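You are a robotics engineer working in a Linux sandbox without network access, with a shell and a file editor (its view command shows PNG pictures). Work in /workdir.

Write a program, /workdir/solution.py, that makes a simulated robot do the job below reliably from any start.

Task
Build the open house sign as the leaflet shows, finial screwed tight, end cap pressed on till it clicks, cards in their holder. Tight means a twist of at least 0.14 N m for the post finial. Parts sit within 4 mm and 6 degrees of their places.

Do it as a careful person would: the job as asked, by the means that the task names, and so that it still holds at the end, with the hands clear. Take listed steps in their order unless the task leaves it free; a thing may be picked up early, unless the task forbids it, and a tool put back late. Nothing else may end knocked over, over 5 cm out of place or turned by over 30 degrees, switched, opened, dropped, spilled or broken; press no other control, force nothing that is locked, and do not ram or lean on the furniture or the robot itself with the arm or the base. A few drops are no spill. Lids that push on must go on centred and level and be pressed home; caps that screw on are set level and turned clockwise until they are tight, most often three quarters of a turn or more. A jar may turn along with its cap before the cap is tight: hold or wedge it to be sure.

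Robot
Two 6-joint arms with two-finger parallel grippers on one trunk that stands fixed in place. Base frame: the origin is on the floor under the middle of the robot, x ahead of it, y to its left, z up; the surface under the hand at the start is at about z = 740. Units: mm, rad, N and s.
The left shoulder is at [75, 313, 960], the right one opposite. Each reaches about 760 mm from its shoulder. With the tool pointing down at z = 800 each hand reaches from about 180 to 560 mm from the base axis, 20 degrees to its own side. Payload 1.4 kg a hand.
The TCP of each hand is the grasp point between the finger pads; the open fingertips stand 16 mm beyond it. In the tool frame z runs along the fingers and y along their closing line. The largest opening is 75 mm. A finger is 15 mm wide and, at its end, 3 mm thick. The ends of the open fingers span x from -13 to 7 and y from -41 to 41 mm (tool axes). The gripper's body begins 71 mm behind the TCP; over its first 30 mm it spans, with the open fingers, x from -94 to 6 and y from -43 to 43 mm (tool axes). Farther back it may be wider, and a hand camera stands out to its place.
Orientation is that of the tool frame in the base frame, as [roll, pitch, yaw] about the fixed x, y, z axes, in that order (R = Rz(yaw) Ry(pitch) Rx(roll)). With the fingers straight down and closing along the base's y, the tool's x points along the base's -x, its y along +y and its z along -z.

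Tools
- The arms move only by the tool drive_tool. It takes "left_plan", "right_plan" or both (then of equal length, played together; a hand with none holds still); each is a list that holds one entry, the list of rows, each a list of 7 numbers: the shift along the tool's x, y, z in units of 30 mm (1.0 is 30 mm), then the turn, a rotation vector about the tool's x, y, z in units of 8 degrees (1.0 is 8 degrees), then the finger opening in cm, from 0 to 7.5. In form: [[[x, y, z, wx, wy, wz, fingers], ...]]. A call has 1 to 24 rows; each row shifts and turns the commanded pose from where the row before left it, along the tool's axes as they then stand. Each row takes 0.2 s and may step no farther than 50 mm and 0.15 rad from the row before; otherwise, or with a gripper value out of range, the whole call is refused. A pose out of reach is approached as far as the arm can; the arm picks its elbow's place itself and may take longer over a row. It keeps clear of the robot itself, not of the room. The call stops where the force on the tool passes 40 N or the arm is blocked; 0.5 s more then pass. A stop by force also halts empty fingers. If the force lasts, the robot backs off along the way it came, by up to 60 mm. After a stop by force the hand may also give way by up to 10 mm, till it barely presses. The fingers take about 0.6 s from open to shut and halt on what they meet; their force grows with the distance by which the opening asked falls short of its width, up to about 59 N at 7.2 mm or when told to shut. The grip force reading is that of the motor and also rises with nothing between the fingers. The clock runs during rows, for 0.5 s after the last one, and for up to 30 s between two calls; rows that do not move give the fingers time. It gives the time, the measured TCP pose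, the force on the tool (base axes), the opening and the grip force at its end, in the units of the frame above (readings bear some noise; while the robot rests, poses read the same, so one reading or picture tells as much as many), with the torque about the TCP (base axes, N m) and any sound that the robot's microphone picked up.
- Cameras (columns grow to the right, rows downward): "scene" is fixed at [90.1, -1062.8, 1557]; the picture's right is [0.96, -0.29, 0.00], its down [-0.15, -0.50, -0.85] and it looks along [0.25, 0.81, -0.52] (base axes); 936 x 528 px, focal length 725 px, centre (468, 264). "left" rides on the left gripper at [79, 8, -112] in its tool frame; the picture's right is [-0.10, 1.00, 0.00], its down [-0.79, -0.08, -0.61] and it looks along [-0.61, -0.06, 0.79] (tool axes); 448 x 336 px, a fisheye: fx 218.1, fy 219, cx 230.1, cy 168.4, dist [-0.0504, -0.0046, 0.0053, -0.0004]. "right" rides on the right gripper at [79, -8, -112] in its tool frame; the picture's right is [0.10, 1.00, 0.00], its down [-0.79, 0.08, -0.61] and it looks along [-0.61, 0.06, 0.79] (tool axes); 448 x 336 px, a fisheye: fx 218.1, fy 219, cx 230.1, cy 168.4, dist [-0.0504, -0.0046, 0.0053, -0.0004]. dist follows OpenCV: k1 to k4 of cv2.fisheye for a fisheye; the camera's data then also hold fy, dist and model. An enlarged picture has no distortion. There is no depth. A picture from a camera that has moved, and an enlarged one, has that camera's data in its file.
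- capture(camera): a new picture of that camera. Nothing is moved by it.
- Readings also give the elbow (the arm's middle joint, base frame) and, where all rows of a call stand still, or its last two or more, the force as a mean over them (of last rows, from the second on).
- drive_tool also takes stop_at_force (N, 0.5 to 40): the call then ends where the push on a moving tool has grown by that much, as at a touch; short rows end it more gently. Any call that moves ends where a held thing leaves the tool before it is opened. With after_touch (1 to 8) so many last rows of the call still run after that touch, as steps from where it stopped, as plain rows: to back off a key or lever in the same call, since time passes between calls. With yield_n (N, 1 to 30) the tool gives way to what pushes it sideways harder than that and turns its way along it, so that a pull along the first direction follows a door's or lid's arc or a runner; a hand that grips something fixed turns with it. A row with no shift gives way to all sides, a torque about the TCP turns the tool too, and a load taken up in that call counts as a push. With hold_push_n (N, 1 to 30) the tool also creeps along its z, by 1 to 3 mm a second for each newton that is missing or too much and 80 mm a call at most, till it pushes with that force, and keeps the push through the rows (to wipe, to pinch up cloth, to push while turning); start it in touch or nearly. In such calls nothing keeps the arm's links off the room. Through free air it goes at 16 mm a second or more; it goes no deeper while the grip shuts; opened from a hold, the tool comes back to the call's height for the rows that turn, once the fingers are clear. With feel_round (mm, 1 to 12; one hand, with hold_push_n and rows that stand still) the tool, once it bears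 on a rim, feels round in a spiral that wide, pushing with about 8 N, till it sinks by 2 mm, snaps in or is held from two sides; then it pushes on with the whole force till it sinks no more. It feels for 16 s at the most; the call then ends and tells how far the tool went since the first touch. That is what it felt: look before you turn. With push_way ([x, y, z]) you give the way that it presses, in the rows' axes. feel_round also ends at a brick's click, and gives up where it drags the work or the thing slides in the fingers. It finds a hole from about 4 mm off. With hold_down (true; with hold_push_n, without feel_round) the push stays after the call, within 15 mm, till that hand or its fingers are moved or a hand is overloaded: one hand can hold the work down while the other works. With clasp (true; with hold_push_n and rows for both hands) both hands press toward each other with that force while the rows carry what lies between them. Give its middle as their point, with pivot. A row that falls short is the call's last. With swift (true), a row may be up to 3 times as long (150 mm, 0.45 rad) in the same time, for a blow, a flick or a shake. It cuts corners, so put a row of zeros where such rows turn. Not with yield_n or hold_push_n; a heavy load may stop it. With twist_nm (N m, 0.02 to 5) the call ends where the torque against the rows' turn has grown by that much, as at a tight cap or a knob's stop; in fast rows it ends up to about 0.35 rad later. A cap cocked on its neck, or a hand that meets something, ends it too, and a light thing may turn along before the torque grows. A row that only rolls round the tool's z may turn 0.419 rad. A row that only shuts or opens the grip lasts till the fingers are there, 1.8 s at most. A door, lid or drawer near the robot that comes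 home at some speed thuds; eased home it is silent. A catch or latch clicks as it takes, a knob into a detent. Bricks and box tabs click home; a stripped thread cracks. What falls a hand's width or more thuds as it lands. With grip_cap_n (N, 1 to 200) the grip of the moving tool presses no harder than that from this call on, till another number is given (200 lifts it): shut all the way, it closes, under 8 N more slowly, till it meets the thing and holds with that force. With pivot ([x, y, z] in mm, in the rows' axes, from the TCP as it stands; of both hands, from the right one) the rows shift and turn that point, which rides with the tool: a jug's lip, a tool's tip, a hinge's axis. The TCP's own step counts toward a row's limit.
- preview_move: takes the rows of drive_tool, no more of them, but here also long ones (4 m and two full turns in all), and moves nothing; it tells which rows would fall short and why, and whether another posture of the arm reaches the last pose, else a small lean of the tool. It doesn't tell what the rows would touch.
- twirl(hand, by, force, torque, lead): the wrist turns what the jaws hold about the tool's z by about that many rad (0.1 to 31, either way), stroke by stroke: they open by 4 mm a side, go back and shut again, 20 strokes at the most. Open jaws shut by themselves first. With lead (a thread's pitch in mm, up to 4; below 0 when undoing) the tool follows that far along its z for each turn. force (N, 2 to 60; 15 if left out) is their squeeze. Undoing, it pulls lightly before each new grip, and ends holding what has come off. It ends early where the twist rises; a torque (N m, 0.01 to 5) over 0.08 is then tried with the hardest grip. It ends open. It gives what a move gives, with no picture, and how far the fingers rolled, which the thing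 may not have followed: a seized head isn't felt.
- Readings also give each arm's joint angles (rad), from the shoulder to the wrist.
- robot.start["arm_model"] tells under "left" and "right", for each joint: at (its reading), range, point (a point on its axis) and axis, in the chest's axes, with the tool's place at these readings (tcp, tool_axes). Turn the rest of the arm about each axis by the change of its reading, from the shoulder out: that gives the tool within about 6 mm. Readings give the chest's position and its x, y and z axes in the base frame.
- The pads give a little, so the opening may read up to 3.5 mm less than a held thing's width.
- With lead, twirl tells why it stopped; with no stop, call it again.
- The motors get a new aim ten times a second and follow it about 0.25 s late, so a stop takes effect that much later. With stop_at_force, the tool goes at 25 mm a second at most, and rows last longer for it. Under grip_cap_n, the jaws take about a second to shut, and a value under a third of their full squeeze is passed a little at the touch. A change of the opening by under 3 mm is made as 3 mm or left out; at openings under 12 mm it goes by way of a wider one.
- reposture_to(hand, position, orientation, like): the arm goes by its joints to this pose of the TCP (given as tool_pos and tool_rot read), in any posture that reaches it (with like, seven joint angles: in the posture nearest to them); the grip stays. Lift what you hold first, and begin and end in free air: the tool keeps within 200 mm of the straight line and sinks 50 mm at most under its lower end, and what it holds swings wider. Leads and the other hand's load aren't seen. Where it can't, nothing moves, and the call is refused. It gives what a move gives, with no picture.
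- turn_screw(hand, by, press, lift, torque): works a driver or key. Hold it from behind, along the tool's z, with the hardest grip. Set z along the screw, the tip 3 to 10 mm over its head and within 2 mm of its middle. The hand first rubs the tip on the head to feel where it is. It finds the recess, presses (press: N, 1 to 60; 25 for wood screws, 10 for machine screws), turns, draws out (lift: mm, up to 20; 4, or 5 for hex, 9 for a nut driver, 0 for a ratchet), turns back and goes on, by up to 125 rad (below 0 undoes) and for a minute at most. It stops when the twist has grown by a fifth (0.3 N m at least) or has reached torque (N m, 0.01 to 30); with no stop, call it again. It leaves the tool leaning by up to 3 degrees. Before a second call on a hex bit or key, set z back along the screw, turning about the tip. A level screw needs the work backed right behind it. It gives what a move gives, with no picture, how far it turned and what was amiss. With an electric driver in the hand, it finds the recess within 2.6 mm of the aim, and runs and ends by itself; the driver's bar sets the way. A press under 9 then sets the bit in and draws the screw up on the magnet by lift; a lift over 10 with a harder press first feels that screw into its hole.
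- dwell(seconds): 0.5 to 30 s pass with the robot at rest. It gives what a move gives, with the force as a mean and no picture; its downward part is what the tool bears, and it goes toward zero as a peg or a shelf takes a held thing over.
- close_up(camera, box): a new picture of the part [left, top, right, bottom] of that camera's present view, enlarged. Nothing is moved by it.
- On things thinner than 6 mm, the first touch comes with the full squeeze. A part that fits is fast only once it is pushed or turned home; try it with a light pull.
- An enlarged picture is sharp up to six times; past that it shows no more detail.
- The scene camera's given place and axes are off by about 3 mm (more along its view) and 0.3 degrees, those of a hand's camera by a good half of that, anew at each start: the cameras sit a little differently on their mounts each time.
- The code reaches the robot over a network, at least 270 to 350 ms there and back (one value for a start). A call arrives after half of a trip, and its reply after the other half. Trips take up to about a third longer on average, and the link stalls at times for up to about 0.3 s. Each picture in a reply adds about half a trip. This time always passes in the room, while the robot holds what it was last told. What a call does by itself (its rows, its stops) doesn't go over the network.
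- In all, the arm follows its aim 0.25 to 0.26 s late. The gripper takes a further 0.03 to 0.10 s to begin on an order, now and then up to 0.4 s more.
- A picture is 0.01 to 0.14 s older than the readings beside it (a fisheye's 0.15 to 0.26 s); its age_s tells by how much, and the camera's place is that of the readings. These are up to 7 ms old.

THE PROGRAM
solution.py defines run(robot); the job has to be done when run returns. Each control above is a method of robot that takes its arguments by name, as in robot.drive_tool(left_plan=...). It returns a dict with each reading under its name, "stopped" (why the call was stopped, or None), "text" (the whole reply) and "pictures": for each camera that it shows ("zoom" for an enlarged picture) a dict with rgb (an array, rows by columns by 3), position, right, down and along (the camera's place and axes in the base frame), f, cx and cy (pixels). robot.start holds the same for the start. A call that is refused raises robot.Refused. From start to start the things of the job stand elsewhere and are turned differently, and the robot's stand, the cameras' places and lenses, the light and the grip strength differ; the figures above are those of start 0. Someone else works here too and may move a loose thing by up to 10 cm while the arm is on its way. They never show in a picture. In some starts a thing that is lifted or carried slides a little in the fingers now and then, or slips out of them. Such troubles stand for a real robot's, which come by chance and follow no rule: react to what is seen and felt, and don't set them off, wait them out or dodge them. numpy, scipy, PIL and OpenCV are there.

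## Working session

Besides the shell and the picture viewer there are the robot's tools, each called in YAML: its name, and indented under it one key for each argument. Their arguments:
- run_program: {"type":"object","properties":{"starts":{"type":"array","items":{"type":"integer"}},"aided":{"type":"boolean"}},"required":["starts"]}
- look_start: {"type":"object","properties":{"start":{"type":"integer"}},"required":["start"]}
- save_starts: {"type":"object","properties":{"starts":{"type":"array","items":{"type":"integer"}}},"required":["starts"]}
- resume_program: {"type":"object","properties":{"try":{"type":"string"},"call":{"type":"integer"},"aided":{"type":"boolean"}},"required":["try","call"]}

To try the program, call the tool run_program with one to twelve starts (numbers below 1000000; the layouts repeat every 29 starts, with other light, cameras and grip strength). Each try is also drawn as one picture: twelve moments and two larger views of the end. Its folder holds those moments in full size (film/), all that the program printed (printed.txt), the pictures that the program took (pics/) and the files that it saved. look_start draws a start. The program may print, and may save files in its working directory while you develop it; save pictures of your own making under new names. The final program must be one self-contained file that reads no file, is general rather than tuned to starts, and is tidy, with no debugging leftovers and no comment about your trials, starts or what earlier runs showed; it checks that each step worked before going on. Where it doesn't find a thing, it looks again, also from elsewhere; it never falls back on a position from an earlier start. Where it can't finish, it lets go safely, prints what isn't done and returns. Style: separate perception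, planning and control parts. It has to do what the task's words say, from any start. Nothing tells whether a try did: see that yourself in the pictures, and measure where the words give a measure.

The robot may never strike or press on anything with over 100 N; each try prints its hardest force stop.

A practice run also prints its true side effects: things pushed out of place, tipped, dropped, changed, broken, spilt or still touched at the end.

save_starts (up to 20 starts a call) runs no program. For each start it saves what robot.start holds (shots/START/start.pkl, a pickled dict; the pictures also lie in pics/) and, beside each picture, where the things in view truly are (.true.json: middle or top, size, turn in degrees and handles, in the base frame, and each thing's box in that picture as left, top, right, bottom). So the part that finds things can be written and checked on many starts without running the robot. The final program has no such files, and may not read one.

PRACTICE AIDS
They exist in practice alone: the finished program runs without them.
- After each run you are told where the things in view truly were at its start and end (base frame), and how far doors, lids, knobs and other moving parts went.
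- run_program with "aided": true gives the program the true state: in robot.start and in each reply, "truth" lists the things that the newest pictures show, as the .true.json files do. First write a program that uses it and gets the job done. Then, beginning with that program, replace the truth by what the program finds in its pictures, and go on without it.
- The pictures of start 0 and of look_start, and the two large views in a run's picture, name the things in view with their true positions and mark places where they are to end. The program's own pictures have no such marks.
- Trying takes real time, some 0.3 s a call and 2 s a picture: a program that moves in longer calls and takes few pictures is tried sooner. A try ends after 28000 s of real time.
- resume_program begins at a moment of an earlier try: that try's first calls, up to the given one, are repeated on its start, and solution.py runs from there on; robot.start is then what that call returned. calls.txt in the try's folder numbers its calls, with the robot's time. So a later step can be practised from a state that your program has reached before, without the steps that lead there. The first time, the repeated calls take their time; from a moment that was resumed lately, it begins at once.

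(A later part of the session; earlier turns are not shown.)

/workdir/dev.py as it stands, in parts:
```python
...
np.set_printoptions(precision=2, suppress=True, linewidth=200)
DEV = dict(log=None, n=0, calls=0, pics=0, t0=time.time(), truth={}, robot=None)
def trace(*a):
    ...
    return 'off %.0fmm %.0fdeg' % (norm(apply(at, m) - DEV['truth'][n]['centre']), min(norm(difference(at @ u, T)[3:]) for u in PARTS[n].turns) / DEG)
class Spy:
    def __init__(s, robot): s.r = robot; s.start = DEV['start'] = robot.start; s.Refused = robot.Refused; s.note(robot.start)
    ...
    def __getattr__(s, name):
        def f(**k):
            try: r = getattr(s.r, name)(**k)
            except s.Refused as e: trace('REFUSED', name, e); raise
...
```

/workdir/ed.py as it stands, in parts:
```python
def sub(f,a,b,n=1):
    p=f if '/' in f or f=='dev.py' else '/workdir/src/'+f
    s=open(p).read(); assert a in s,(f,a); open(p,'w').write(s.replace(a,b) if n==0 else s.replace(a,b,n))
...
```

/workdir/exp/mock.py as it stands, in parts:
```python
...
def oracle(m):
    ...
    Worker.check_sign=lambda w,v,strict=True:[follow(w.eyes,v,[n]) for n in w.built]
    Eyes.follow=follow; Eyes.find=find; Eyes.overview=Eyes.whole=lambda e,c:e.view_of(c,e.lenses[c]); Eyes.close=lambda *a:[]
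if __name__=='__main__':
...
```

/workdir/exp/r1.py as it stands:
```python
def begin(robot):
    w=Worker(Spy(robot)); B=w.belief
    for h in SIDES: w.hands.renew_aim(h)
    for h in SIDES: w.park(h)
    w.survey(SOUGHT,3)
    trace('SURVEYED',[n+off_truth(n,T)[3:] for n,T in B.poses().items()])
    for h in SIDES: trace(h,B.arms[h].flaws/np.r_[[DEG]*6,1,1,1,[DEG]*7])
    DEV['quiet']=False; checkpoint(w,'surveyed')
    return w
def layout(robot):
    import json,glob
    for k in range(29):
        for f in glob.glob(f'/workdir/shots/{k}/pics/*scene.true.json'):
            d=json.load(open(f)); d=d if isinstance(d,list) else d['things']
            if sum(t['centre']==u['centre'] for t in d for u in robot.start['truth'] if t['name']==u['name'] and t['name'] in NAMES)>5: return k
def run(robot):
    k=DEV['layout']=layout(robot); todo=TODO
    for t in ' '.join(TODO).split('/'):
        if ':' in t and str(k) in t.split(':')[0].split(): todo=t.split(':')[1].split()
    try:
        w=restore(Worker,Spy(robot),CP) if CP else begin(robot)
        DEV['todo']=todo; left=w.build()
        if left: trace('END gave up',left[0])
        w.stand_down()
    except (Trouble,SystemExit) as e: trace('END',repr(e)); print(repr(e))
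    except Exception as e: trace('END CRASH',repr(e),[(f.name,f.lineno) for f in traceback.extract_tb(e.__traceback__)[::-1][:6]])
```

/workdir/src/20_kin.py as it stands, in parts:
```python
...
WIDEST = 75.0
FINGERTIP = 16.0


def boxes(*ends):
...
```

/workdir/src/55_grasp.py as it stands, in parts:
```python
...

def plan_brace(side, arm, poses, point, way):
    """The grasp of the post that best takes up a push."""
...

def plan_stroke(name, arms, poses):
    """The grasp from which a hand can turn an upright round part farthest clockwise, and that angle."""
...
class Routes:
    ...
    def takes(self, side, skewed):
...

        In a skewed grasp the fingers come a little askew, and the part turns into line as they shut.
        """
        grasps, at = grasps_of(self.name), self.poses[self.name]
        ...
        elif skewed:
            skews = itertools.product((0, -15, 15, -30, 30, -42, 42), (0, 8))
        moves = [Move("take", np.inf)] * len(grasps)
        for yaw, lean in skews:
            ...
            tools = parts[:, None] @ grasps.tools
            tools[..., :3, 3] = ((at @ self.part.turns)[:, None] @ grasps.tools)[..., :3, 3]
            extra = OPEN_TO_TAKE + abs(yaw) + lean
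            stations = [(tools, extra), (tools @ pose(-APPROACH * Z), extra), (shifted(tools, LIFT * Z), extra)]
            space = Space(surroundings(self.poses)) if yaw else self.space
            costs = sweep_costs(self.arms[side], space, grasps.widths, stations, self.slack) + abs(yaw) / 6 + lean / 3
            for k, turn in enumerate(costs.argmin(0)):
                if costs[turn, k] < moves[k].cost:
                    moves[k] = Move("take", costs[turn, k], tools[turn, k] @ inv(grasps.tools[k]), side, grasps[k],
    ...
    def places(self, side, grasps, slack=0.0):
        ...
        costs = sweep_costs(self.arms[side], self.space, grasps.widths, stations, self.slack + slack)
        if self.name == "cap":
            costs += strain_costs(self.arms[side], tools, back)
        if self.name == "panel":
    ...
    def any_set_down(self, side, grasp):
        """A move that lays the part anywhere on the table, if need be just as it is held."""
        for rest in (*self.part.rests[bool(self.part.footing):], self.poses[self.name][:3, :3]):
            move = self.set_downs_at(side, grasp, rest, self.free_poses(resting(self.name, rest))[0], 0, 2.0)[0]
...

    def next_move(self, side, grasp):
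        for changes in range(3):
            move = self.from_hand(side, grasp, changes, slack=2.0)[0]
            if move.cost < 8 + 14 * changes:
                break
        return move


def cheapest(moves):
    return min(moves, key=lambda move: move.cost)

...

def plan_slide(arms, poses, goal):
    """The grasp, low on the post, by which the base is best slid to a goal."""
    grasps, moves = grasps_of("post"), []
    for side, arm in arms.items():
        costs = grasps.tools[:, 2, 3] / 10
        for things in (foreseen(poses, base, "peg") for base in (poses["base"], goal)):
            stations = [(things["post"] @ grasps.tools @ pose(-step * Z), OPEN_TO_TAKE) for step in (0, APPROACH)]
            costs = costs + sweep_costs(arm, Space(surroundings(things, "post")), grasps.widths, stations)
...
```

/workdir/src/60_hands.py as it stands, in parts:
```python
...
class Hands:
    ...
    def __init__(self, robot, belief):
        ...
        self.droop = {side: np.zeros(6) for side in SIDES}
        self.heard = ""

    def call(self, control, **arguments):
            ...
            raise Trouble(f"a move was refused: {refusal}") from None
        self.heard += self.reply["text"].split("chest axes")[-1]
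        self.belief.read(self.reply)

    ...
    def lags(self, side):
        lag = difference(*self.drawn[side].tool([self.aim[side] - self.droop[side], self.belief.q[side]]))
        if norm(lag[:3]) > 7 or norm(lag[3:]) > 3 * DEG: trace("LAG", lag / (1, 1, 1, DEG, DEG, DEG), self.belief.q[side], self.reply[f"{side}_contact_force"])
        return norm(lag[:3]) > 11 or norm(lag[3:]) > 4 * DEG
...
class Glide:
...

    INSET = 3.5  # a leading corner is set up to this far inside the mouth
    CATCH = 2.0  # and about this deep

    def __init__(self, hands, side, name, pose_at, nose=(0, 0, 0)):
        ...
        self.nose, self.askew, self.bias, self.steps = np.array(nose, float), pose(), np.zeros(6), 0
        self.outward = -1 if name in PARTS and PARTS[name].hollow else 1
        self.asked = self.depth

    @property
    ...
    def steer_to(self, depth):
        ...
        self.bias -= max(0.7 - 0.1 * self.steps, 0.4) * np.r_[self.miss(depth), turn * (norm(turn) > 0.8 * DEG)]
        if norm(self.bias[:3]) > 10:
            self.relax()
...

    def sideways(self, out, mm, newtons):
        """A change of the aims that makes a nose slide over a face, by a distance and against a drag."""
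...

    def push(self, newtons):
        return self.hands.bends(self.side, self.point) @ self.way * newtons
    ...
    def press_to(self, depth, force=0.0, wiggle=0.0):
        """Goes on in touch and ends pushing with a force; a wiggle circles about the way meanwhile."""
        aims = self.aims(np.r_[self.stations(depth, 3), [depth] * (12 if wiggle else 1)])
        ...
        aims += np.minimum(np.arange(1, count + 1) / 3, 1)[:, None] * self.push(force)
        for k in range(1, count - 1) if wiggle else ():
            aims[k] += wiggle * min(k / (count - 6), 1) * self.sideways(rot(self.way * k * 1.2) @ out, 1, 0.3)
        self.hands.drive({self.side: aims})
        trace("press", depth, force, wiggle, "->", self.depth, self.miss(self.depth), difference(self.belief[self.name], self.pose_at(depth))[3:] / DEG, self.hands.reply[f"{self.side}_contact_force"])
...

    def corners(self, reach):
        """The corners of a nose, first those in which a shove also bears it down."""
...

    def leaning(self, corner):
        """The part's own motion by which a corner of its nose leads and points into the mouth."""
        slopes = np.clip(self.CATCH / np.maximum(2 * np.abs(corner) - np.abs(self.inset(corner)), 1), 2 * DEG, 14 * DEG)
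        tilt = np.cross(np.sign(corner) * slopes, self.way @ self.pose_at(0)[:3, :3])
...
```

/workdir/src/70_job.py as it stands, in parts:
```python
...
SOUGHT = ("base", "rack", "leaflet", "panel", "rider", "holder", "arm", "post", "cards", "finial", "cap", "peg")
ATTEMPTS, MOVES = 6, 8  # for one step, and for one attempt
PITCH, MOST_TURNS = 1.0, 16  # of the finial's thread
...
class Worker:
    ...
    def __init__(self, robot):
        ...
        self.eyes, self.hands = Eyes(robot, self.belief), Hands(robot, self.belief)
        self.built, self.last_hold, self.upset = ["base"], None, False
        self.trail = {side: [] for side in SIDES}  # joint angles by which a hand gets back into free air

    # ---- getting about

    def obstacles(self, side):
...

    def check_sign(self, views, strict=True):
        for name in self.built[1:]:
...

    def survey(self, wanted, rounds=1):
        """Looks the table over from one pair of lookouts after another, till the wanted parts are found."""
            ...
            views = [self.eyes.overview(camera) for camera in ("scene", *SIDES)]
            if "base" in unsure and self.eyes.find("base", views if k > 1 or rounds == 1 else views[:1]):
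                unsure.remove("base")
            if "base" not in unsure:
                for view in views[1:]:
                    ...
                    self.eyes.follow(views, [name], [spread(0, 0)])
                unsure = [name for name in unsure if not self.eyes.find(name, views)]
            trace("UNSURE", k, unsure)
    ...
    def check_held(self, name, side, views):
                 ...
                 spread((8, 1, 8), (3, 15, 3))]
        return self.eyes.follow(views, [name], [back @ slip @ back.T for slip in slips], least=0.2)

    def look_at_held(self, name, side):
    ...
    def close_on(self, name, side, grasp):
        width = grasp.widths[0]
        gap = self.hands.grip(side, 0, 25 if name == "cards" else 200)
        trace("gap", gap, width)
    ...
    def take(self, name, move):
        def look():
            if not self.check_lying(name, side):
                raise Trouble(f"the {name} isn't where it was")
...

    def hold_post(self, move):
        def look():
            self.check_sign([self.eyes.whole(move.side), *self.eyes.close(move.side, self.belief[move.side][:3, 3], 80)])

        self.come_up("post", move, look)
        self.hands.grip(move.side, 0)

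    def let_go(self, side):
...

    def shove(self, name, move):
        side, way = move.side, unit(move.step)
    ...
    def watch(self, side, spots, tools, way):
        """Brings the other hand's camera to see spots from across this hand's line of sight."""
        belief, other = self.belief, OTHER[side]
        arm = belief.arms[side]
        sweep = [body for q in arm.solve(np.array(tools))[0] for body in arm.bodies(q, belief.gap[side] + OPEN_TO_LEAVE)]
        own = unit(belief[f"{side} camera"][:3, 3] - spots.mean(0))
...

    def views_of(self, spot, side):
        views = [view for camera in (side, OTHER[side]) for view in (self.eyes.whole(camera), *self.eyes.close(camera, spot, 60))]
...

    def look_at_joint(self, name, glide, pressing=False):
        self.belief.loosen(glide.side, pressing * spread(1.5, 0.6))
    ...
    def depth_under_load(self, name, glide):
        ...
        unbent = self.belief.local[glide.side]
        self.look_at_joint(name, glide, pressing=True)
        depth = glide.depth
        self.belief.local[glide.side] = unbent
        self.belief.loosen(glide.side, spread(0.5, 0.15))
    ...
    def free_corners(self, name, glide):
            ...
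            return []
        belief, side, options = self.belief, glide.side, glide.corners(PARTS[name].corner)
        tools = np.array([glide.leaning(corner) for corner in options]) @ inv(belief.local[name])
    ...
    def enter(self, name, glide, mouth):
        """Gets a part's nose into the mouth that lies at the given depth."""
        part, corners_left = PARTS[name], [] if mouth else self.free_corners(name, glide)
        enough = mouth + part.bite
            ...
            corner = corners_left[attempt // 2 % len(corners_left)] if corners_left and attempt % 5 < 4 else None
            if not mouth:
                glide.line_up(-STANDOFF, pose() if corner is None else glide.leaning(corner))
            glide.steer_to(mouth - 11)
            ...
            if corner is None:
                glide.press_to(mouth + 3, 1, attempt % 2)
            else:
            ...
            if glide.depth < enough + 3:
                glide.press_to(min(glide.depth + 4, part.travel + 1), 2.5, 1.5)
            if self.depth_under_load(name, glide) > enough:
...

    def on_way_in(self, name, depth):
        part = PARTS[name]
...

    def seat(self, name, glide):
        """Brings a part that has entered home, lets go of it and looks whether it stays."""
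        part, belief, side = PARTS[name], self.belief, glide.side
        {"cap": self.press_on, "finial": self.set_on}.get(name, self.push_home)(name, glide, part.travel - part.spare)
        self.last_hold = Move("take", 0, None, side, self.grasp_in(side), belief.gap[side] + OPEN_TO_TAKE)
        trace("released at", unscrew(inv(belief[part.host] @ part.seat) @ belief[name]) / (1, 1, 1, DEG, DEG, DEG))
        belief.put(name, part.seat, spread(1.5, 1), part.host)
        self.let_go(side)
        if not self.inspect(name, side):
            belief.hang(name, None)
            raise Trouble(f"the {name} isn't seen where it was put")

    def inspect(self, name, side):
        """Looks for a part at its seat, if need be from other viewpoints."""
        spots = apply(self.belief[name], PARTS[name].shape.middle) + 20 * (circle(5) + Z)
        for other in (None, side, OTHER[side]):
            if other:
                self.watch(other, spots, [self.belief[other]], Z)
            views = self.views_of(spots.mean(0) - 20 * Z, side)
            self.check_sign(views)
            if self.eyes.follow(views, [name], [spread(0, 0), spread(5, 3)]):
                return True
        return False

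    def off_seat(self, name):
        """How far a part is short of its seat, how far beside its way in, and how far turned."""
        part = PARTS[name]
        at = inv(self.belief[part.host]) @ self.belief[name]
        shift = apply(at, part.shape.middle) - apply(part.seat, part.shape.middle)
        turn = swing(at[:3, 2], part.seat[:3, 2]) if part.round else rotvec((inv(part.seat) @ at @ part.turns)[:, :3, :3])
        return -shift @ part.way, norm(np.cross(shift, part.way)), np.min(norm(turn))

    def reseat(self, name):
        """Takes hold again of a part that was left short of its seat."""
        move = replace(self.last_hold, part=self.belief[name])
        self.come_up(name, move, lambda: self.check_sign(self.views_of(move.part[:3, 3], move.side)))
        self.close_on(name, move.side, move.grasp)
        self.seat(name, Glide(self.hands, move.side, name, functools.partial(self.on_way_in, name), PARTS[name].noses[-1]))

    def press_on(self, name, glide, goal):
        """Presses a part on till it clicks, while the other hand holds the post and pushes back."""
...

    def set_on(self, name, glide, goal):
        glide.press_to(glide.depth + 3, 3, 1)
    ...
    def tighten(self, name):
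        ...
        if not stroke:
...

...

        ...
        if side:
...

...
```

```bash
cd /workdir && cat > /tmp/e2.py <<'E'
from ed import *
# ---------- grasp
f='55_grasp.py'
cut(f,'def plan_brace(','def plan_stroke(','''def plan_hold(name, arms, scenes, more_costs, slack=0.0):
    """The grasp of a part on the sign that suits all scenes (poses of things); more_costs rates grasps for an arm."""
    grasps, moves = grasps_of(name).repeated(PARTS[name].turns[:None if PARTS[name].round else 1]), [Move("take", np.inf)]
    for side, arm in arms.items():
        costs = more_costs(arm, grasps)
        for poses in scenes:
            stations = [(poses[name] @ grasps.tools @ pose(-step * Z), OPEN_TO_TAKE) for step in (0, APPROACH / 2, APPROACH)]
            costs = costs + sweep_costs(arm, Space(surroundings(poses, name)), grasps.widths, stations, slack)
        k = costs.argmin()
        moves.append(Move("take", costs[k], scenes[0][name], side, grasps[k], grasps.widths[k] + OPEN_TO_TAKE))
    return cheapest(moves)


def plan_brace(arms, poses, point, way):
    """The grasp of the post that best takes up a push."""
    def strain(arm, grasps):
        tools = poses["post"] @ grasps.tools
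        return strain_costs(arm, tools, way) + norm(np.cross(tools[:, :3, 3] - point, way)) / 12

    return plan_hold("post", arms, [poses], strain)


def plan_regrasp(name, arms, poses):
    """The grasp by which a part that is near its seat is best brought home."""
    def strain(arm, grasps):
        return grasps.costs + (name == "cap") * strain_costs(arm, poses[name] @ grasps.tools, way)

    host = poses[PARTS[name].host]
    way = host[:3, :3] @ PARTS[name].way
    home = shifted(poses[name], way * (way @ (host @ PARTS[name].seat - poses[name])[:3, 3]))
    return plan_hold(name, arms, [poses, {**poses, name: home}], strain, slack=1.5)


''')
cut(f,'def plan_slide(',None,'''def plan_slide(arms, poses, goal):
    """The grasp, low on the post, by which the base is best slid to a goal."""
    scenes = [foreseen(poses, base, "peg") for base in (poses["base"], goal)]
    return plan_hold("post", arms, scenes, lambda arm, grasps: grasps.tools[:, 2, 3] / 10)


''')
sub(f,'''            skews = itertools.product((0, -15, 15, -30, 30, -42, 42), (0, 8))
''','''            skews = [*itertools.product((0, -15, 15, -30, 30, -42, 42), (0, 8)), (0, 20), (0, 30), (0, 40)]
''')
sub(f,'''        In a skewed grasp the fingers come a little askew, and the part turns into line as they shut.
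''','''        In a skewed grasp the fingers come askew, and the part turns into line as they shut. Only at a
        thin wall may they lean far.
''')
sub(f,'''            tools[..., :3, 3] = ((at @ self.part.turns)[:, None] @ grasps.tools)[..., :3, 3]
            extra = OPEN_TO_TAKE + abs(yaw) + lean
''','''            tools[..., :3, 3] += (((at @ self.part.turns)[:, None] @ grasps.tools - tools) @ (0, 0, lean / 4, 1))[..., :3]
            extra = OPEN_TO_TAKE + abs(yaw) + (lean if lean < 20 else 6)
''')
sub(f,''' + abs(yaw) / 6 + lean / 3
''',''' + abs(yaw) / 6 + lean / 3
            costs[:, (grasps.widths > 6) & (lean >= 20)] = np.inf
''')
sub(f,'''        if self.name == "cap":
            costs += strain''','''        if back[2] > 0.9:  # the hand's own camera should look down into the mouth
            sights = (tools @ (*CAMERA_SPOT, 1))[..., :3] - apply(seats[0], self.part.noses[0])
            costs += 8 * np.maximum(0.35 - unit(sights)[..., 2], 0)
        if self.name == "cap":
            costs += strain''')
sub('20_kin.py','FINGERTIP = 16.0\n','FINGERTIP = 16.0\nCAMERA_SPOT = (79, 0, -112)\n')
cut(f,'    def next_move(','def cheapest(','''    def next_move(self, side, grasp):
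        best = Move("place", np.inf)
        for changes in range(3):
            best = cheapest([best, *self.from_hand(side, grasp, changes, slack=2.0)])
            if best.cost < 8 + 14 * changes:
                break
        return best


''')
sub(f,'''if need be just as it is held."""
        for rest in (*self.part.rests[bool(self.part.footing):], self.poses[self.name][:3, :3]):''','''if need be with the fingers straight down."""
        for rest in (*self.part.rests[bool(self.part.footing):], INVERTED @ grasp.tools[0, :3, :3].T):''')
# ---------- hands
f='60_hands.py'
sub(f,'        self.heard = ""\n','        self.clicked = False  # something has been heard to click home, and not to come off since\n')
sub(f,'''        self.heard += self.reply["text"].split("chest axes")[-1]
''','''        for sound in re.findall("click|snap|pop", " ".join(re.findall("heard: .*", self.reply["text"]))):
            self.clicked = sound != "pop"
''')
sub(f,'''        if norm(lag[:3]) > 7 or''','''        lag[2] -= np.clip(lag[2], 0, 6)  # an outstretched arm sags
        if norm(lag[:3]) > 7 or''')
sub(f,'''    INSET = 3.5  # a leading corner is set up to this far inside the mouth
    CATCH = 2.0  # and about this deep
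''','''    CATCH = 2.5  # a leading corner is set about this deep into the mouth
''')
sub(f,'''        self.outward = -1 if name in PARTS and PARTS[name].hollow else 1
        self.asked = self.depth
''','''        self.part, self.asked = PARTS.get(name), self.depth
''')
sub(f,'if norm(self.bias[:3]) > 10:','if norm(self.bias[:3]) > 14:')
cut(f,'    def sideways(','    def push(','''    def sideways(self, out, mm, newtons, twist=0.0):
        """A change of the aims that makes a nose slide over a face, by a distance and against a drag, and turn on it."""
        jacobian = self.belief.arms[self.side].jacobian(self.belief.q[self.side], self.point)
        give, sink = self.compliance @ out, self.compliance @ self.way
        shift = mm * out + newtons * (give - sink * (give @ self.way) / (sink @ self.way))
        return np.linalg.solve(jacobian, np.r_[shift, twist * self.way])

''')
sub(f,'''a wiggle circles about the way meanwhile."""''','''a wiggle circles and twists about the way meanwhile."""''')
sub(f,'''        for k in range(1, count - 1) if wiggle else ():
            aims[k] += wiggle * min(k / (count - 6), 1) * self.sideways(rot(self.way * k * 1.2) @ out, 1, 0.3)
''','''        twist = 0 if self.part is None or self.part.round else 0.5 / norm(self.part.corner)
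        for k in range(1, count - 1) if wiggle else ():
            size = wiggle * min(k / (count - 6), 1)
            aims[k] += self.sideways(rot(self.way * k * 1.2) @ out, size, 0.3 * size, twist * np.sin(0.75 * (count - 1 - k)))
''')
cut(f,'    def corners(self','    def leaning(','''    def corners(self):
        """The corners of the nose, first those in which a shove also bears it down."""
        bearing, reach = np.linalg.solve(self.compliance, self.way) @ self.pose_at(0)[:3, :3], np.array(self.part.corner)
        return sorted(np.unique(corners(-reach, reach), axis=0), key=lambda corner: -self.inset(corner) @ bearing)

    def inset(self, corner):
        return np.sign(-corner if self.part.hollow else corner) * self.part.inset

''')
sub(f,'np.maximum(2 * np.abs(corner) - np.abs(self.inset(corner)), 1), 2 * DEG, 14 * DEG)','np.maximum(2 * np.abs(corner) - self.part.inset, 1), 3.5 * DEG, 14 * DEG)')
# ---------- job
f='70_job.py'
cut(f,'ATTEMPTS, MOVES','PITCH,','''ATTEMPTS, MOVES = 7, 8  # for one step, and for one attempt
SHIFTING = ("arm", "panel", "rider")  # the parts that a shake of the sign may move in their seats
''')
sub(f,'''        self.built, self.last_hold, self.upset = ["base"], None, False
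''','''        self.reseats, self.tight, self.upset = dict.fromkeys(STEPS, 0), False, False
''')
sub(f,'''    # ---- getting about
''','''    # ---- how far the sign has got

    @property
    def built(self):
        return [name for name in ("base", *STEPS) if self.belief.hangs_on(name, "base")]

    def off_seat(self, name):
        """How far a part is short of its seat, how far beside its way in, and how far turned."""
        part = PARTS[name]
        at = inv(self.belief[part.host]) @ self.belief[name]
        shift = apply(at, part.shape.middle) - apply(part.seat, part.shape.middle)
        turn = swing(at[:3, 2], part.seat[:3, 2]) if part.round else rotvec((inv(part.seat) @ at @ part.turns)[:, :3, :3])
        return -shift @ part.way, norm(np.cross(shift, part.way)), np.min(norm(turn))

    def is_engaged(self, name):
        """Whether a part stands free and well on its way in."""
        if not {name, PARTS[name].host} <= {*self.belief.local} or self.belief.parent[name] in SIDES:
            return False
        short, aside, turn = self.off_seat(name)
        return abs(short) < min(0.7 * PARTS[name].travel, 45) and aside < 8 and turn < 12 * DEG

    def sits(self, name):
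        """Whether a part is in its seat; at first it has to be well within the 4 mm allowed."""
        if not self.is_engaged(name):
            return False
        if name in ("cap", "finial"):
            return name == "finial" or self.hands.clicked
        short, aside, _ = self.off_seat(name)
        return np.hypot(short, 0.7 * aside) < min(2.5 + 0.3 * self.reseats[name], 3.4)

    def is_done(self, name):
        return name in self.built and self.sits(name) and (name != "finial" or self.tight)

    # ---- getting about
''')
cut(f,'    def check_sign(','    def survey(','''    def allow_play(self, kept=0.6):
        for name in self.built[1:]:
            self.belief.fade(name, kept, PLAY[name])

    def check_sign(self, views, strict=True):
        """Corrects the belief by what views show of the sign. True if they show it."""
        self.allow_play(0.95)
        base = self.belief["base"]
        sighting = self.eyes.best_fit(views, self.built, [on_table(base, 0.2, 0.06), on_table(base, 5, 2)])
        sighting = self.eyes.recalibrated(sighting, views, self.built)
        if sighting.merit > Eyes.SEEN:
            self.belief.adopt(sighting.belief)
        elif strict and sighting.expected > 120 and sighting.found < 0.25:
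            raise Trouble("the sign isn't where it was")
        return sighting.merit > Eyes.SEEN

''')
sub(f,'''            if "base" in unsure and self.eyes.find("base", views if k > 1 or rounds == 1 else views[:1]):
                unsure.remove("base")
''','''            known = "base" in self.belief.local
            if "base" in unsure and (known and self.check_sign(views, strict=False)
                                     or self.eyes.find("base", views if known or k > 1 else views[:1])):
                unsure.remove("base")
''')
sub(f,'if not self.eyes.find(name, views)]','if not self.eyes.find(name, views, name in wanted)]')
sub(f,'''        return self.eyes.follow(views, [name], [back @ slip @ back.T for slip in slips], least=0.2)
''','''        sighting, names = self.eyes.best_fit(views, [name], [back @ slip @ back.T for slip in slips]), [name, *self.built]
        if sighting.merit > 0.2:
            self.belief.adopt(sighting.belief)
        if 0 < sighting.merit < Eyes.RECOGNISED:
            together = fit(self.belief, views, names)
            if (better := self.eyes.recalibrated(together, views, names)) is not together:
                self.belief.adopt(better.belief)
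''')
sub(f,'25 if name == "cards" else 200)','200 if name != "cards" else 25 if width < 20 else 10)')
sub(f,'''    def hold_post(self, move):
''','''    def come_up_to_sign(self, name, move):
''')
sub(f,'''        self.come_up("post", move, look)
        self.hands.grip(move.side, 0)
''','''        if not np.isfinite(move.cost):
            raise Trouble(f"the {name} can't be held")
        self.come_up(name, move, look)

    def hold_post(self, move):
        self.come_up_to_sign("post", move)
        self.hands.grip(move.side, 0)
''')
sub(f,'''    def shove(self, name, move):''','''    def lay_down(self, side):
        name = self.belief.load(side)[0]
        move = self.routes(name).any_set_down(side, self.grasp_in(side))
        if not np.isfinite(move.cost):
            raise Trouble(f"the {name} can't be laid down")
        self.set_down(name, side, move)

    def shove(self, name, move):''')
sub(f,'''        belief, other = self.belief, OTHER[side]
        arm = belief.arms[side]
''','''        belief, other, arm = self.belief, OTHER[side], self.belief.arms[side]
        if belief.load(other):
            return
''')
cut(f,'    def views_of(','    def look_at_joint(','''    def views_of(self, spot, side, radius=60):
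        views = [view for camera in (side, OTHER[side]) for view in (self.eyes.whole(camera), *self.eyes.close(camera, spot, radius))]
        if self.eyes.in_sight("scene", spot + 25 * circle(8)) > 0.4:
            views += self.eyes.close("scene", spot, radius + 20)
        return views

''')
sub(f,'''        self.look_at_joint(name, glide, pressing=True)
        depth = glide.depth
''','''        self.allow_play()
        self.look_at_joint(name, glide, pressing=True)
        self.allow_play()
        depth = glide.depth
''')
sub(f,'glide.corners(PARTS[name].corner)','glide.corners()')
cut(f,'''        part, corners_left = PARTS''','''            if not mouth:
                glide.line_up''','''        part, leads = PARTS[name], [] if mouth else self.free_corners(name, glide)
        enough, leads = mouth + part.bite, [*leads[:2], None, *leads[2:]]
        for attempt, corner in zip(range(8), itertools.cycle(leads)):
''')
sub(f,'glide.press_to(mouth + 3, 1, attempt % 2)','glide.press_to(mouth + 3, 1)')
sub(f,'part.travel + 1), 2.5, 1.5)','part.travel + 1), 2.5 + attempt / 5, 1 + attempt / 8)')
sub(f,'''    def on_way_in(self''','''    def slide_home(self, name, glide, goal):
        """Slides a part that has no stop to the goal, from either side, and a little past it, as shakes move it back."""
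        if glide.depth < goal - 14:
            self.push_home(name, glide, goal - 9)
        for count in range(7):
            miss = goal + 0.7 - self.depth_under_load(name, glide)
            if abs(miss) < 0.7 + 0.1 * count:
                break
            glide.press_to(glide.asked + 0.8 * miss, 0, count // 4)
        glide.relax()

    def on_way_in(self''')
cut(f,'    def seat(self','    def set_on(','''    def seat(self, name, glide):
        """Brings a part that has entered home, lets go of it and looks whether it stays."""
        def leave():
            trace("released at", *np.divide(self.off_seat(name), (1, 1, DEG)))
            short = 0 if part.spare else part.travel - glide.depth
            self.belief.put(name, shifted(part.seat, -short * part.way), spread(2, 1), part.host)

        part, bring = PARTS[name], {"panel": self.slide_home, "cap": self.press_on, "finial": self.set_on}
        try:
            bring.get(name, self.push_home)(name, glide, part.travel - part.spare)
        except Trouble:
            if glide.depth > 0.73 * (part.travel - part.spare):
                leave()
            raise
        leave()
        self.let_go(glide.side)
        self.inspect([name], (None, glide.side, OTHER[glide.side]))

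    def inspect(self, names, resting_hands=(*SIDES, "left")):
        """Looks for parts on the sign, from one viewpoint after another; what isn't seen there has to be sought."""
        self.allow_play()
        for side in resting_hands:
            middles = np.array([apply(self.belief[name], PARTS[name].shape.middle) for name in names])
            if side:
                self.watch(side, (middles[:, None] + 20 * (circle(5) + Z)).reshape(-1, 3), [self.belief[side]], Z)
            views = self.views_of(middles.mean(0), "left", np.clip(max(PARTS[name].shape.radius for name in names), 60, 110))
            self.check_sign(views)
            slides = {name: np.abs(PARTS[name].way @ PARTS[name].seat[:3, :3]) * PARTS[name].travel / 12 for name in names}
            names = [name for name in names if not self.eyes.follow(views, [name], [PLAY[name], spread(4 + slides[name], 3)])]
            trace("SIGN", {name: f"{self.off_seat(name)[0]:.1f}/{self.off_seat(name)[1]:.1f}" for name in slides}, sign_truth())
            if not names:
                return
        self.belief.hang(names[-1], None)
        raise Trouble(f"the {names[-1]} isn't seen on the sign")

    def review(self):
        if "panel" in self.built:
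            self.inspect([name for name in SHIFTING if name in self.built])

    def reseat(self, name):
        """Takes hold again of a part that is off its seat."""
        belief = self.belief
        self.reseats[name] += 1
        move = plan_regrasp(name, {side: arm for side, arm in belief.arms.items() if not belief.load(side)}, belief.poses())
        trace("MOVE", name, "reseat", move.side, move.cost, *np.divide(self.off_seat(name), (1, 1, DEG)))
        if np.isfinite(move.cost):
            tools = move.part @ move.grasp.tools @ pose(np.outer((0, -APPROACH), Z))
            self.make_room(move.side, tools)
            self.watch(move.side, tools[0, :3, 3] + 30 * circle(5), tools, Z)
        self.come_up_to_sign(name, move)
        self.close_on(name, move.side, move.grasp)
        belief.reframe(name, belief[PARTS[name].host] @ PARTS[name].seat)
        self.seat(name, Glide(self.hands, move.side, name, functools.partial(self.on_way_in, name), PARTS[name].noses[-1]))

    def press_on(self, name, glide, goal):
        """Presses a part on till it clicks, while the other hand holds the post and pushes back."""
        belief, hands, side, other = self.belief, self.hands, glide.side, OTHER[glide.side]
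        glide.relax()
        self.hold_post(plan_brace({other: belief.arms[other]}, belief.poses(), glide.point, glide.way))
        hands.grip(side, 0)
        at_ease = dict(hands.aim)
        bends = {side: glide.push(1), other: -hands.bends(other, belief[other][:3, 3]) @ glide.way}
        for force in (8, 16, *range(22, 70, 5)):
            hands.drive({hand: at_ease[hand] + np.linspace(force - 4, force, 4)[:, None] * bends[hand] for hand in SIDES})
            trace("cap", force, glide.depth, glide.miss(glide.depth), [hands.reply[f"{hand}_contact_force"] for hand in SIDES])
            if hands.clicked or max(norm(hands.reply[f"{hand}_contact_force"]) for hand in SIDES) > 34:
                break
        hands.relax(*SIDES)
        self.allow_play()
        self.look_at_joint(name, glide, pressing=True)
        self.let_go(other)
        if not hands.clicked:
            raise Trouble(f"the {name} doesn't click")

''')
cut(f,'''        def look():
            belief.loosen(name, spread((0, 0, 0.5)''','''    # ---- the course''','''        def track():
            """The joints for a stroke that keeps the post leaning as it does, so that it won't fall back when let go."""
            lean = belief["base"][:3, 0]
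            give = belief.arms[side].compliance(hands.joints_for(side, tools()), belief[name][:3, 3]) @ lean
            return hands.joints_for(side, shifted(tools(), np.linspace(0.4, 1, len(angles))[:, None] * (0.7 * lean + 0.6 * give)))

        def look():
            self.allow_play()
            belief.loosen(name, spread((0, 0, 0.5), 0))
            self.check_sign(self.views_of(belief[name][:3, 3], side) + self.eyes.close_ups("panel", belief["panel"], 1))
            trace("height", height(), [f"{self.off_seat(each)[0]:.1f}" for each in SHIFTING if each in self.built], sign_truth())

        self.park(OTHER[side])
        self.watch(side, belief[name][:3, 3] + 25 * circle(5), [*tools()[::4], *tools()[::4] @ pose(-APPROACH * Z)], Z)
        self.come_up(name, move, look)
        for order in (1, -1):  # an idle stroke shows how the arm errs along it
            hands.go(side, track()[::order])
            look()
        withstood, panel_sat = 0, self.sits("panel")
        for count in range(1, int(MOST_TURNS * 2 * np.pi / stroke)):
            nearly_down = height() < 1.3 * PITCH
            squeeze, pace, twist = (19, 0.3, TWIST) if nearly_down else (14, 1, 3 * TWIST)
            hands.grip(side, 0, squeeze)
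            q = track()
            stop = hands.drive({side: q[1:] + hands.lead(side, np.diff(q, axis=0))}, pace, twist_nm=twist)
            reached = norm(q - belief.q[side]).argmin()
            withstood = withstood + 1 if nearly_down and "torque" in stop and angles[reached] < 35 * DEG else 0
            trace("turn", count, angles[reached] / DEG, withstood, stop[25:60])
            self.tight = withstood == 3
            if self.tight:
                return self.let_go(side)
            hands.grip(side, move.gap)
            hands.go(side, q[reached::-1])
            belief.local[name] = shifted(belief.local[name], -PITCH * angles[reached] / (2 * np.pi) * Z * (not nearly_down))
            if count % 3 == 0:
                look()
                if panel_sat and not withstood and abs(self.off_seat("panel")[0]) > 3:
                    return self.let_go(side)
        raise Trouble(f"the {name} doesn't get tight")

''')
sub(f,'''till it is down on its host and withstands the twist."""''','''till it is down on its host and withstands the twist.

        It breaks off if the strokes shake the panel out of its place.
        """''')
sub(f,'''        side = self.belief.parent[name]
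        for slack''','''        side = self.belief.parent[name]
        for each in SIDES:
            if each != side and self.belief.load(each):
                self.lay_down(each)
        for slack''')
s=open('/workdir/src/'+f).read()
i=s.index('    def sits(self, name):\n        short, aside, turn'); j=s.index('    def stage(self')
s=s[:i]+'''    def install(self, name):
        """Does one step of the leaflet."""
        for _ in range(MOVES):
            if self.belief.parent[name] not in SIDES:
                self.belief.hang(name, PARTS[name].host if self.is_engaged(name) else None)
            if self.sits(name):
                break
            if self.is_engaged(name):
                self.reseat(name)
            else:
                self.make_move(name, functools.partial(self.routes, name))
        else:
            raise Trouble(f"the {name} doesn't get to its place")
        trace("PLACED", name, *np.divide(self.off_seat(name), (1, 1, DEG)))
        if name == "finial":
            self.tighten(name)
        if name not in ("panel", "holder"):
            self.review()
        checkpoint(self, name + " installed")

'''+s[j:]
open('/workdir/src/'+f,'w').write(s)
cut(f,'    def persist(','    def bring_near(','''    def attempt(self, action, name, *arguments):
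        """Does something with a part, after a mishap first looking round. True if nothing has gone wrong."""
        try:
            if self.upset or not {"base", name} <= {*self.belief.local}:
                self.come_clear()
                if missing := {"base", name} & {*self.survey([name])}:
                    raise Trouble(f"the {missing.pop()} isn't found")
            self.upset = False
            action(name, *arguments)
        except Trouble as trouble:
            trace("TROUBLE", trouble)
            print(f"At the {name}: {trouble}.")
            self.upset = True
        return not self.upset

    def complete(self, name):
        """Does a step, and puts right what comes undone of the earlier ones meanwhile. True if the step is done."""
        attempts = {**dict.fromkeys(self.built[1:], 3), name: ATTEMPTS}
        while undone := [each for each, left in attempts.items() if left and not self.is_done(each)]:
            attempts[undone[0]] -= 1
            if not self.attempt(self.install, undone[0]):
                with contextlib.suppress(Trouble):
                    self.come_clear()
                    self.review()
                    holding = self.belief.parent.get(undone[0])
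                    if holding in SIDES and PARTS[undone[0]].steady and attempts[undone[0]] % 2:
                        self.lay_down(holding)
        return self.is_done(name)

''')
cut(f,'    def clear_the_way(',None,'''    def clear_the_way(self, base):
        for name in STEPS[2:]:
            if PARTS[name].steady and name in self.belief.local:
                any(self.attempt(self.stage, name, base) for _ in range(2))

    def build(self):
        """Goes through the leaflet's steps in their order, till one can't be done."""
        if not self.belief.poses():
            with contextlib.suppress(Trouble):
                for side in SIDES:
                    self.hands.renew_aim(side)
                for side in SIDES:
                    self.park(side)
                self.survey(SOUGHT, 3)
        trace("SURVEYED", [n + off_truth(n, T)[3:] for n, T in self.belief.poses().items()])
        checkpoint(self, "surveyed")
        if not any(self.attempt(lambda name: None, "base") for _ in range(3)):
            return
        base = plan_base(self.belief.arms, self.belief.poses())
        stays = alike(base, self.belief["base"], 0.1, 0.1)
        trace("BASE", difference(base, self.belief["base"])[[0, 1, 5]] / (1, 1, DEG))
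        for name in STEPS:
            if name not in DEV.get("todo", STEPS) or self.is_done(name): continue
            if name in ("post", "peg"):
                self.clear_the_way(self.belief["base"] if stays else base)
            if name == "peg" and not stays:
                any(self.attempt(self.bring_near, "base", base) for _ in range(2))
            if not self.complete(name):
                return

    def stand_down(self):
        """Lays down whatever is still held, and takes the hands away."""
        with contextlib.suppress(Trouble):
            self.come_clear()
        for side in sorted(SIDES, key=lambda each: bool(self.belief.load(each))):
            with contextlib.suppress(Trouble):
                if self.belief.load(side):
                    self.lay_down(side)
            with contextlib.suppress(Trouble):
                self.travel(side, PARKED[side])


def run(robot):
    worker = Worker(robot)
    worker.build()
    worker.stand_down()
    undone = [name for name in STEPS if not worker.is_done(name)]
    print(f"Not done: {', '.join(undone)}." if undone else "The sign is built.")
''')
sub('dev.py','''class Spy:''','''def sign_truth():
    t = DEV['truth']; out = []
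    if 'base' not in t: return ''
    x = rot(Z * t['base']['yaw'] * DEG)[:, 0]
    for a, b, d in (('post', 'base', -85), ('arm', 'post', 84), ('panel', 'arm', 16.5), ('rider', 'arm', 16.5)):
        if a in t and b in t and norm(np.subtract(t[a]['centre'], t[b]['centre'])[:2] - d * x[:2]) < 60: out.append('%s%+.1f' % (a[:2], np.subtract(t[a]['centre'], t[b]['centre']) @ x - d) + ('z%d' % t[a]['centre'][2] if a == 'rider' else ''))
    return 'true ' + ' '.join(out)
class Spy:''')
sub('dev.py','''            try: r = getattr''','''            if time.time() - DEV['t0'] > LIMIT: raise SystemExit('time limit')
            try: r = getattr''')
sub('dev.py',"DEV = dict(","LIMIT = 4200\nDEV = dict(")
open('/workdir/exp/r1.py','w').write('''def begin(robot):
    w=Worker(Spy(robot))
    for h in SIDES: w.hands.renew_aim(h)
    for h in SIDES: w.park(h)
    w.survey(SOUGHT,3)
    return w
def layout(robot):
    import json,glob
    for k in range(29):
        for f in glob.glob(f'/workdir/shots/{k}/pics/*scene.true.json'):
            d=json.load(open(f)); d=d if isinstance(d,list) else d['things']
            if sum(t['centre']==u['centre'] for t in d for u in robot.start.get('truth',[]) if t['name']==u['name'] and t['name'] in NAMES)>5: return k
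def drop_test(w,names):
    """Drops parts on purpose, to see whether they are found and taken again."""
    B=w.belief; rnd=np.random.default_rng(DEV['layout'])
    for n in names:
        def drop(n):
            while not B.parent[n]: w.make_move(n,functools.partial(w.routes,n))
            h=B.parent[n]
            for _ in range(300):
                spot=apply(B['base'],(rnd.uniform(-20,130),rnd.uniform(-110,-30),rnd.uniform(70,110)+(n=='panel')*40))
                T=turned(B[n],rnd.normal(size=3)*.5); T=shifted(T,spot-apply(T,PARTS[n].shape.middle))
                q,room=B.arms[h].solve(T@inv(B.local[n]))
                if room>.1 and Space(w.obstacles(h)).of_arm(B.arms[h],q[None],WIDEST,B.load(h))[0]>8: break
            w.travel(h,q); trace('DROP',n); w.hands.grip(h,60); B.forget(n)
        def fetch(n):
            trace('FOUND',n,B[n][2],DEV['truth'][n]['foot_top_z'])
            while not B.parent[n]: w.make_move(n,functools.partial(w.routes,n))
            w.lay_down(B.parent[n])
        w.attempt(drop,n); trace('FETCHED',n,w.attempt(fetch,n) or w.attempt(fetch,n))
def run(robot):
    k=DEV['layout']=layout(robot); todo=TODO if ':' not in ' '.join(TODO) else STEPS
    for t in ' '.join(TODO).split('/'):
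        if ':' in t and str(k) in t.split(':')[0].split(): todo=t.split(':')[1].split()
    try:
        if todo[0]=='drop': return drop_test(begin(robot),todo[1:])
        w=restore(Worker,Spy(robot),CP) if CP else Worker(Spy(robot))
        DEV['todo']=todo; w.build(); w.stand_down()
        w.eyes.whole('scene'); trace('END undone',[n for n in todo if not w.is_done(n)],sign_truth())
    except (Trouble,SystemExit) as e: trace('END',repr(e)); print(repr(e))
    except Exception as e: trace('END CRASH',repr(e),[(f.name,f.lineno) for f in traceback.extract_tb(e.__traceback__)[::-1][:6]])
''')
sub('/workdir/exp/mock.py',"Eyes.follow=follow;","Worker.check_held=lambda w,n,h,v:follow(w.eyes,v,[n])\n    Eyes.follow=follow;")
E
PYTHONPATH=/workdir python3 /tmp/e2.py; grep -n "def off_seat\|persist\|last_hold\|heard\|least=" src/*.py; ./go.sh - && time ./mocks.sh 9 13 && cat /tmp/mk/9.log | tail -5;  cat ms.sh; for m in 9 13; do H=70 W=110 ./tr.sh mock$m 'MOVE|TROUBLE|END|BASE' | tr '\n' ';'; echo; done
```

```text
src/38_eyes.py:72:    def follow(self, views, names, doubts, least=SEEN):
src/60_hands.py:19:        self.clicked = False  # something has been heard to click home, and not to come off since
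src/60_hands.py:26:        for sound in re.findall("click|snap|pop", " ".join(re.findall("heard: .*", self.reply["text"]))):
src/70_job.py:27:    def off_seat(self, name):
At the post: the fingers shut to 0 mm on the post.
#!/bin/bash
# ms.sh prefix: one line per try with its troubles
for d in $(ls -dv /workdir/runs/$1*); do echo "${d##*/} $(tail -1 $d/trace.txt | cut -d' ' -f2) $(grep -c PLACED $d/trace.txt) $(grep -E 'END|TROUBLE' $d/trace.txt | cut -d' ' -f3- | sed -E 's/TROUBLE (the )?//; s/no way is found to bring the (.*) to its place/NOWAY \1/; s/a move was stopped.*(left the tool).*/DROP/; s/a move was stopped.*(limit).*/FORCE/' | uniq -c | sed -E 's/^ *1 //; s/^ *//' | tr '\n' '|' | cut -c1-${W:-230})"; done
BASE [-21. 0 -6.];MOVE cap take right 19.5 staging;MOVE cap set down right 12.7 staging;MOVE holder take left 36.6 2.0 staging;MOVE holder set down left 11.3 staging;MOVE post take left 9.9 ;MOVE post hand over left 7.9 ;MOVE post place right 0 ;MOVE arm take right 9.8 ;MOVE arm hand over right 7.0 ;MOVE arm place left 0.1 ;MOVE post take right 5.3 ;MOVE post hand over right 14.7 ;TROUBLE the fingers shut to 0 mm on the post;END CRASH KeyError('post') [('locate', 903), ('locate', 998), ('locate', 903), ('locate', 998), ('__getitem__';
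BASE [-42. 0 -3.];MOVE post take right 2.7 ;MOVE post place right 0.4 ;MOVE arm take right 7.7 ;MOVE arm place right 4.8 ;MOVE peg take left 17.6 ;MOVE peg place left 2.8 ;TROUBLE the peg isn't seen on the sign;MOVE peg shove None inf 2.0 ;TROUBLE no way is found to bring the peg to its place;END undone ['peg', 'panel', 'cap', 'rider', 'finial', 'holder', 'cards'] true ;
real	1m34.925s
user	2m45.086s
sys	0m5.995s
```

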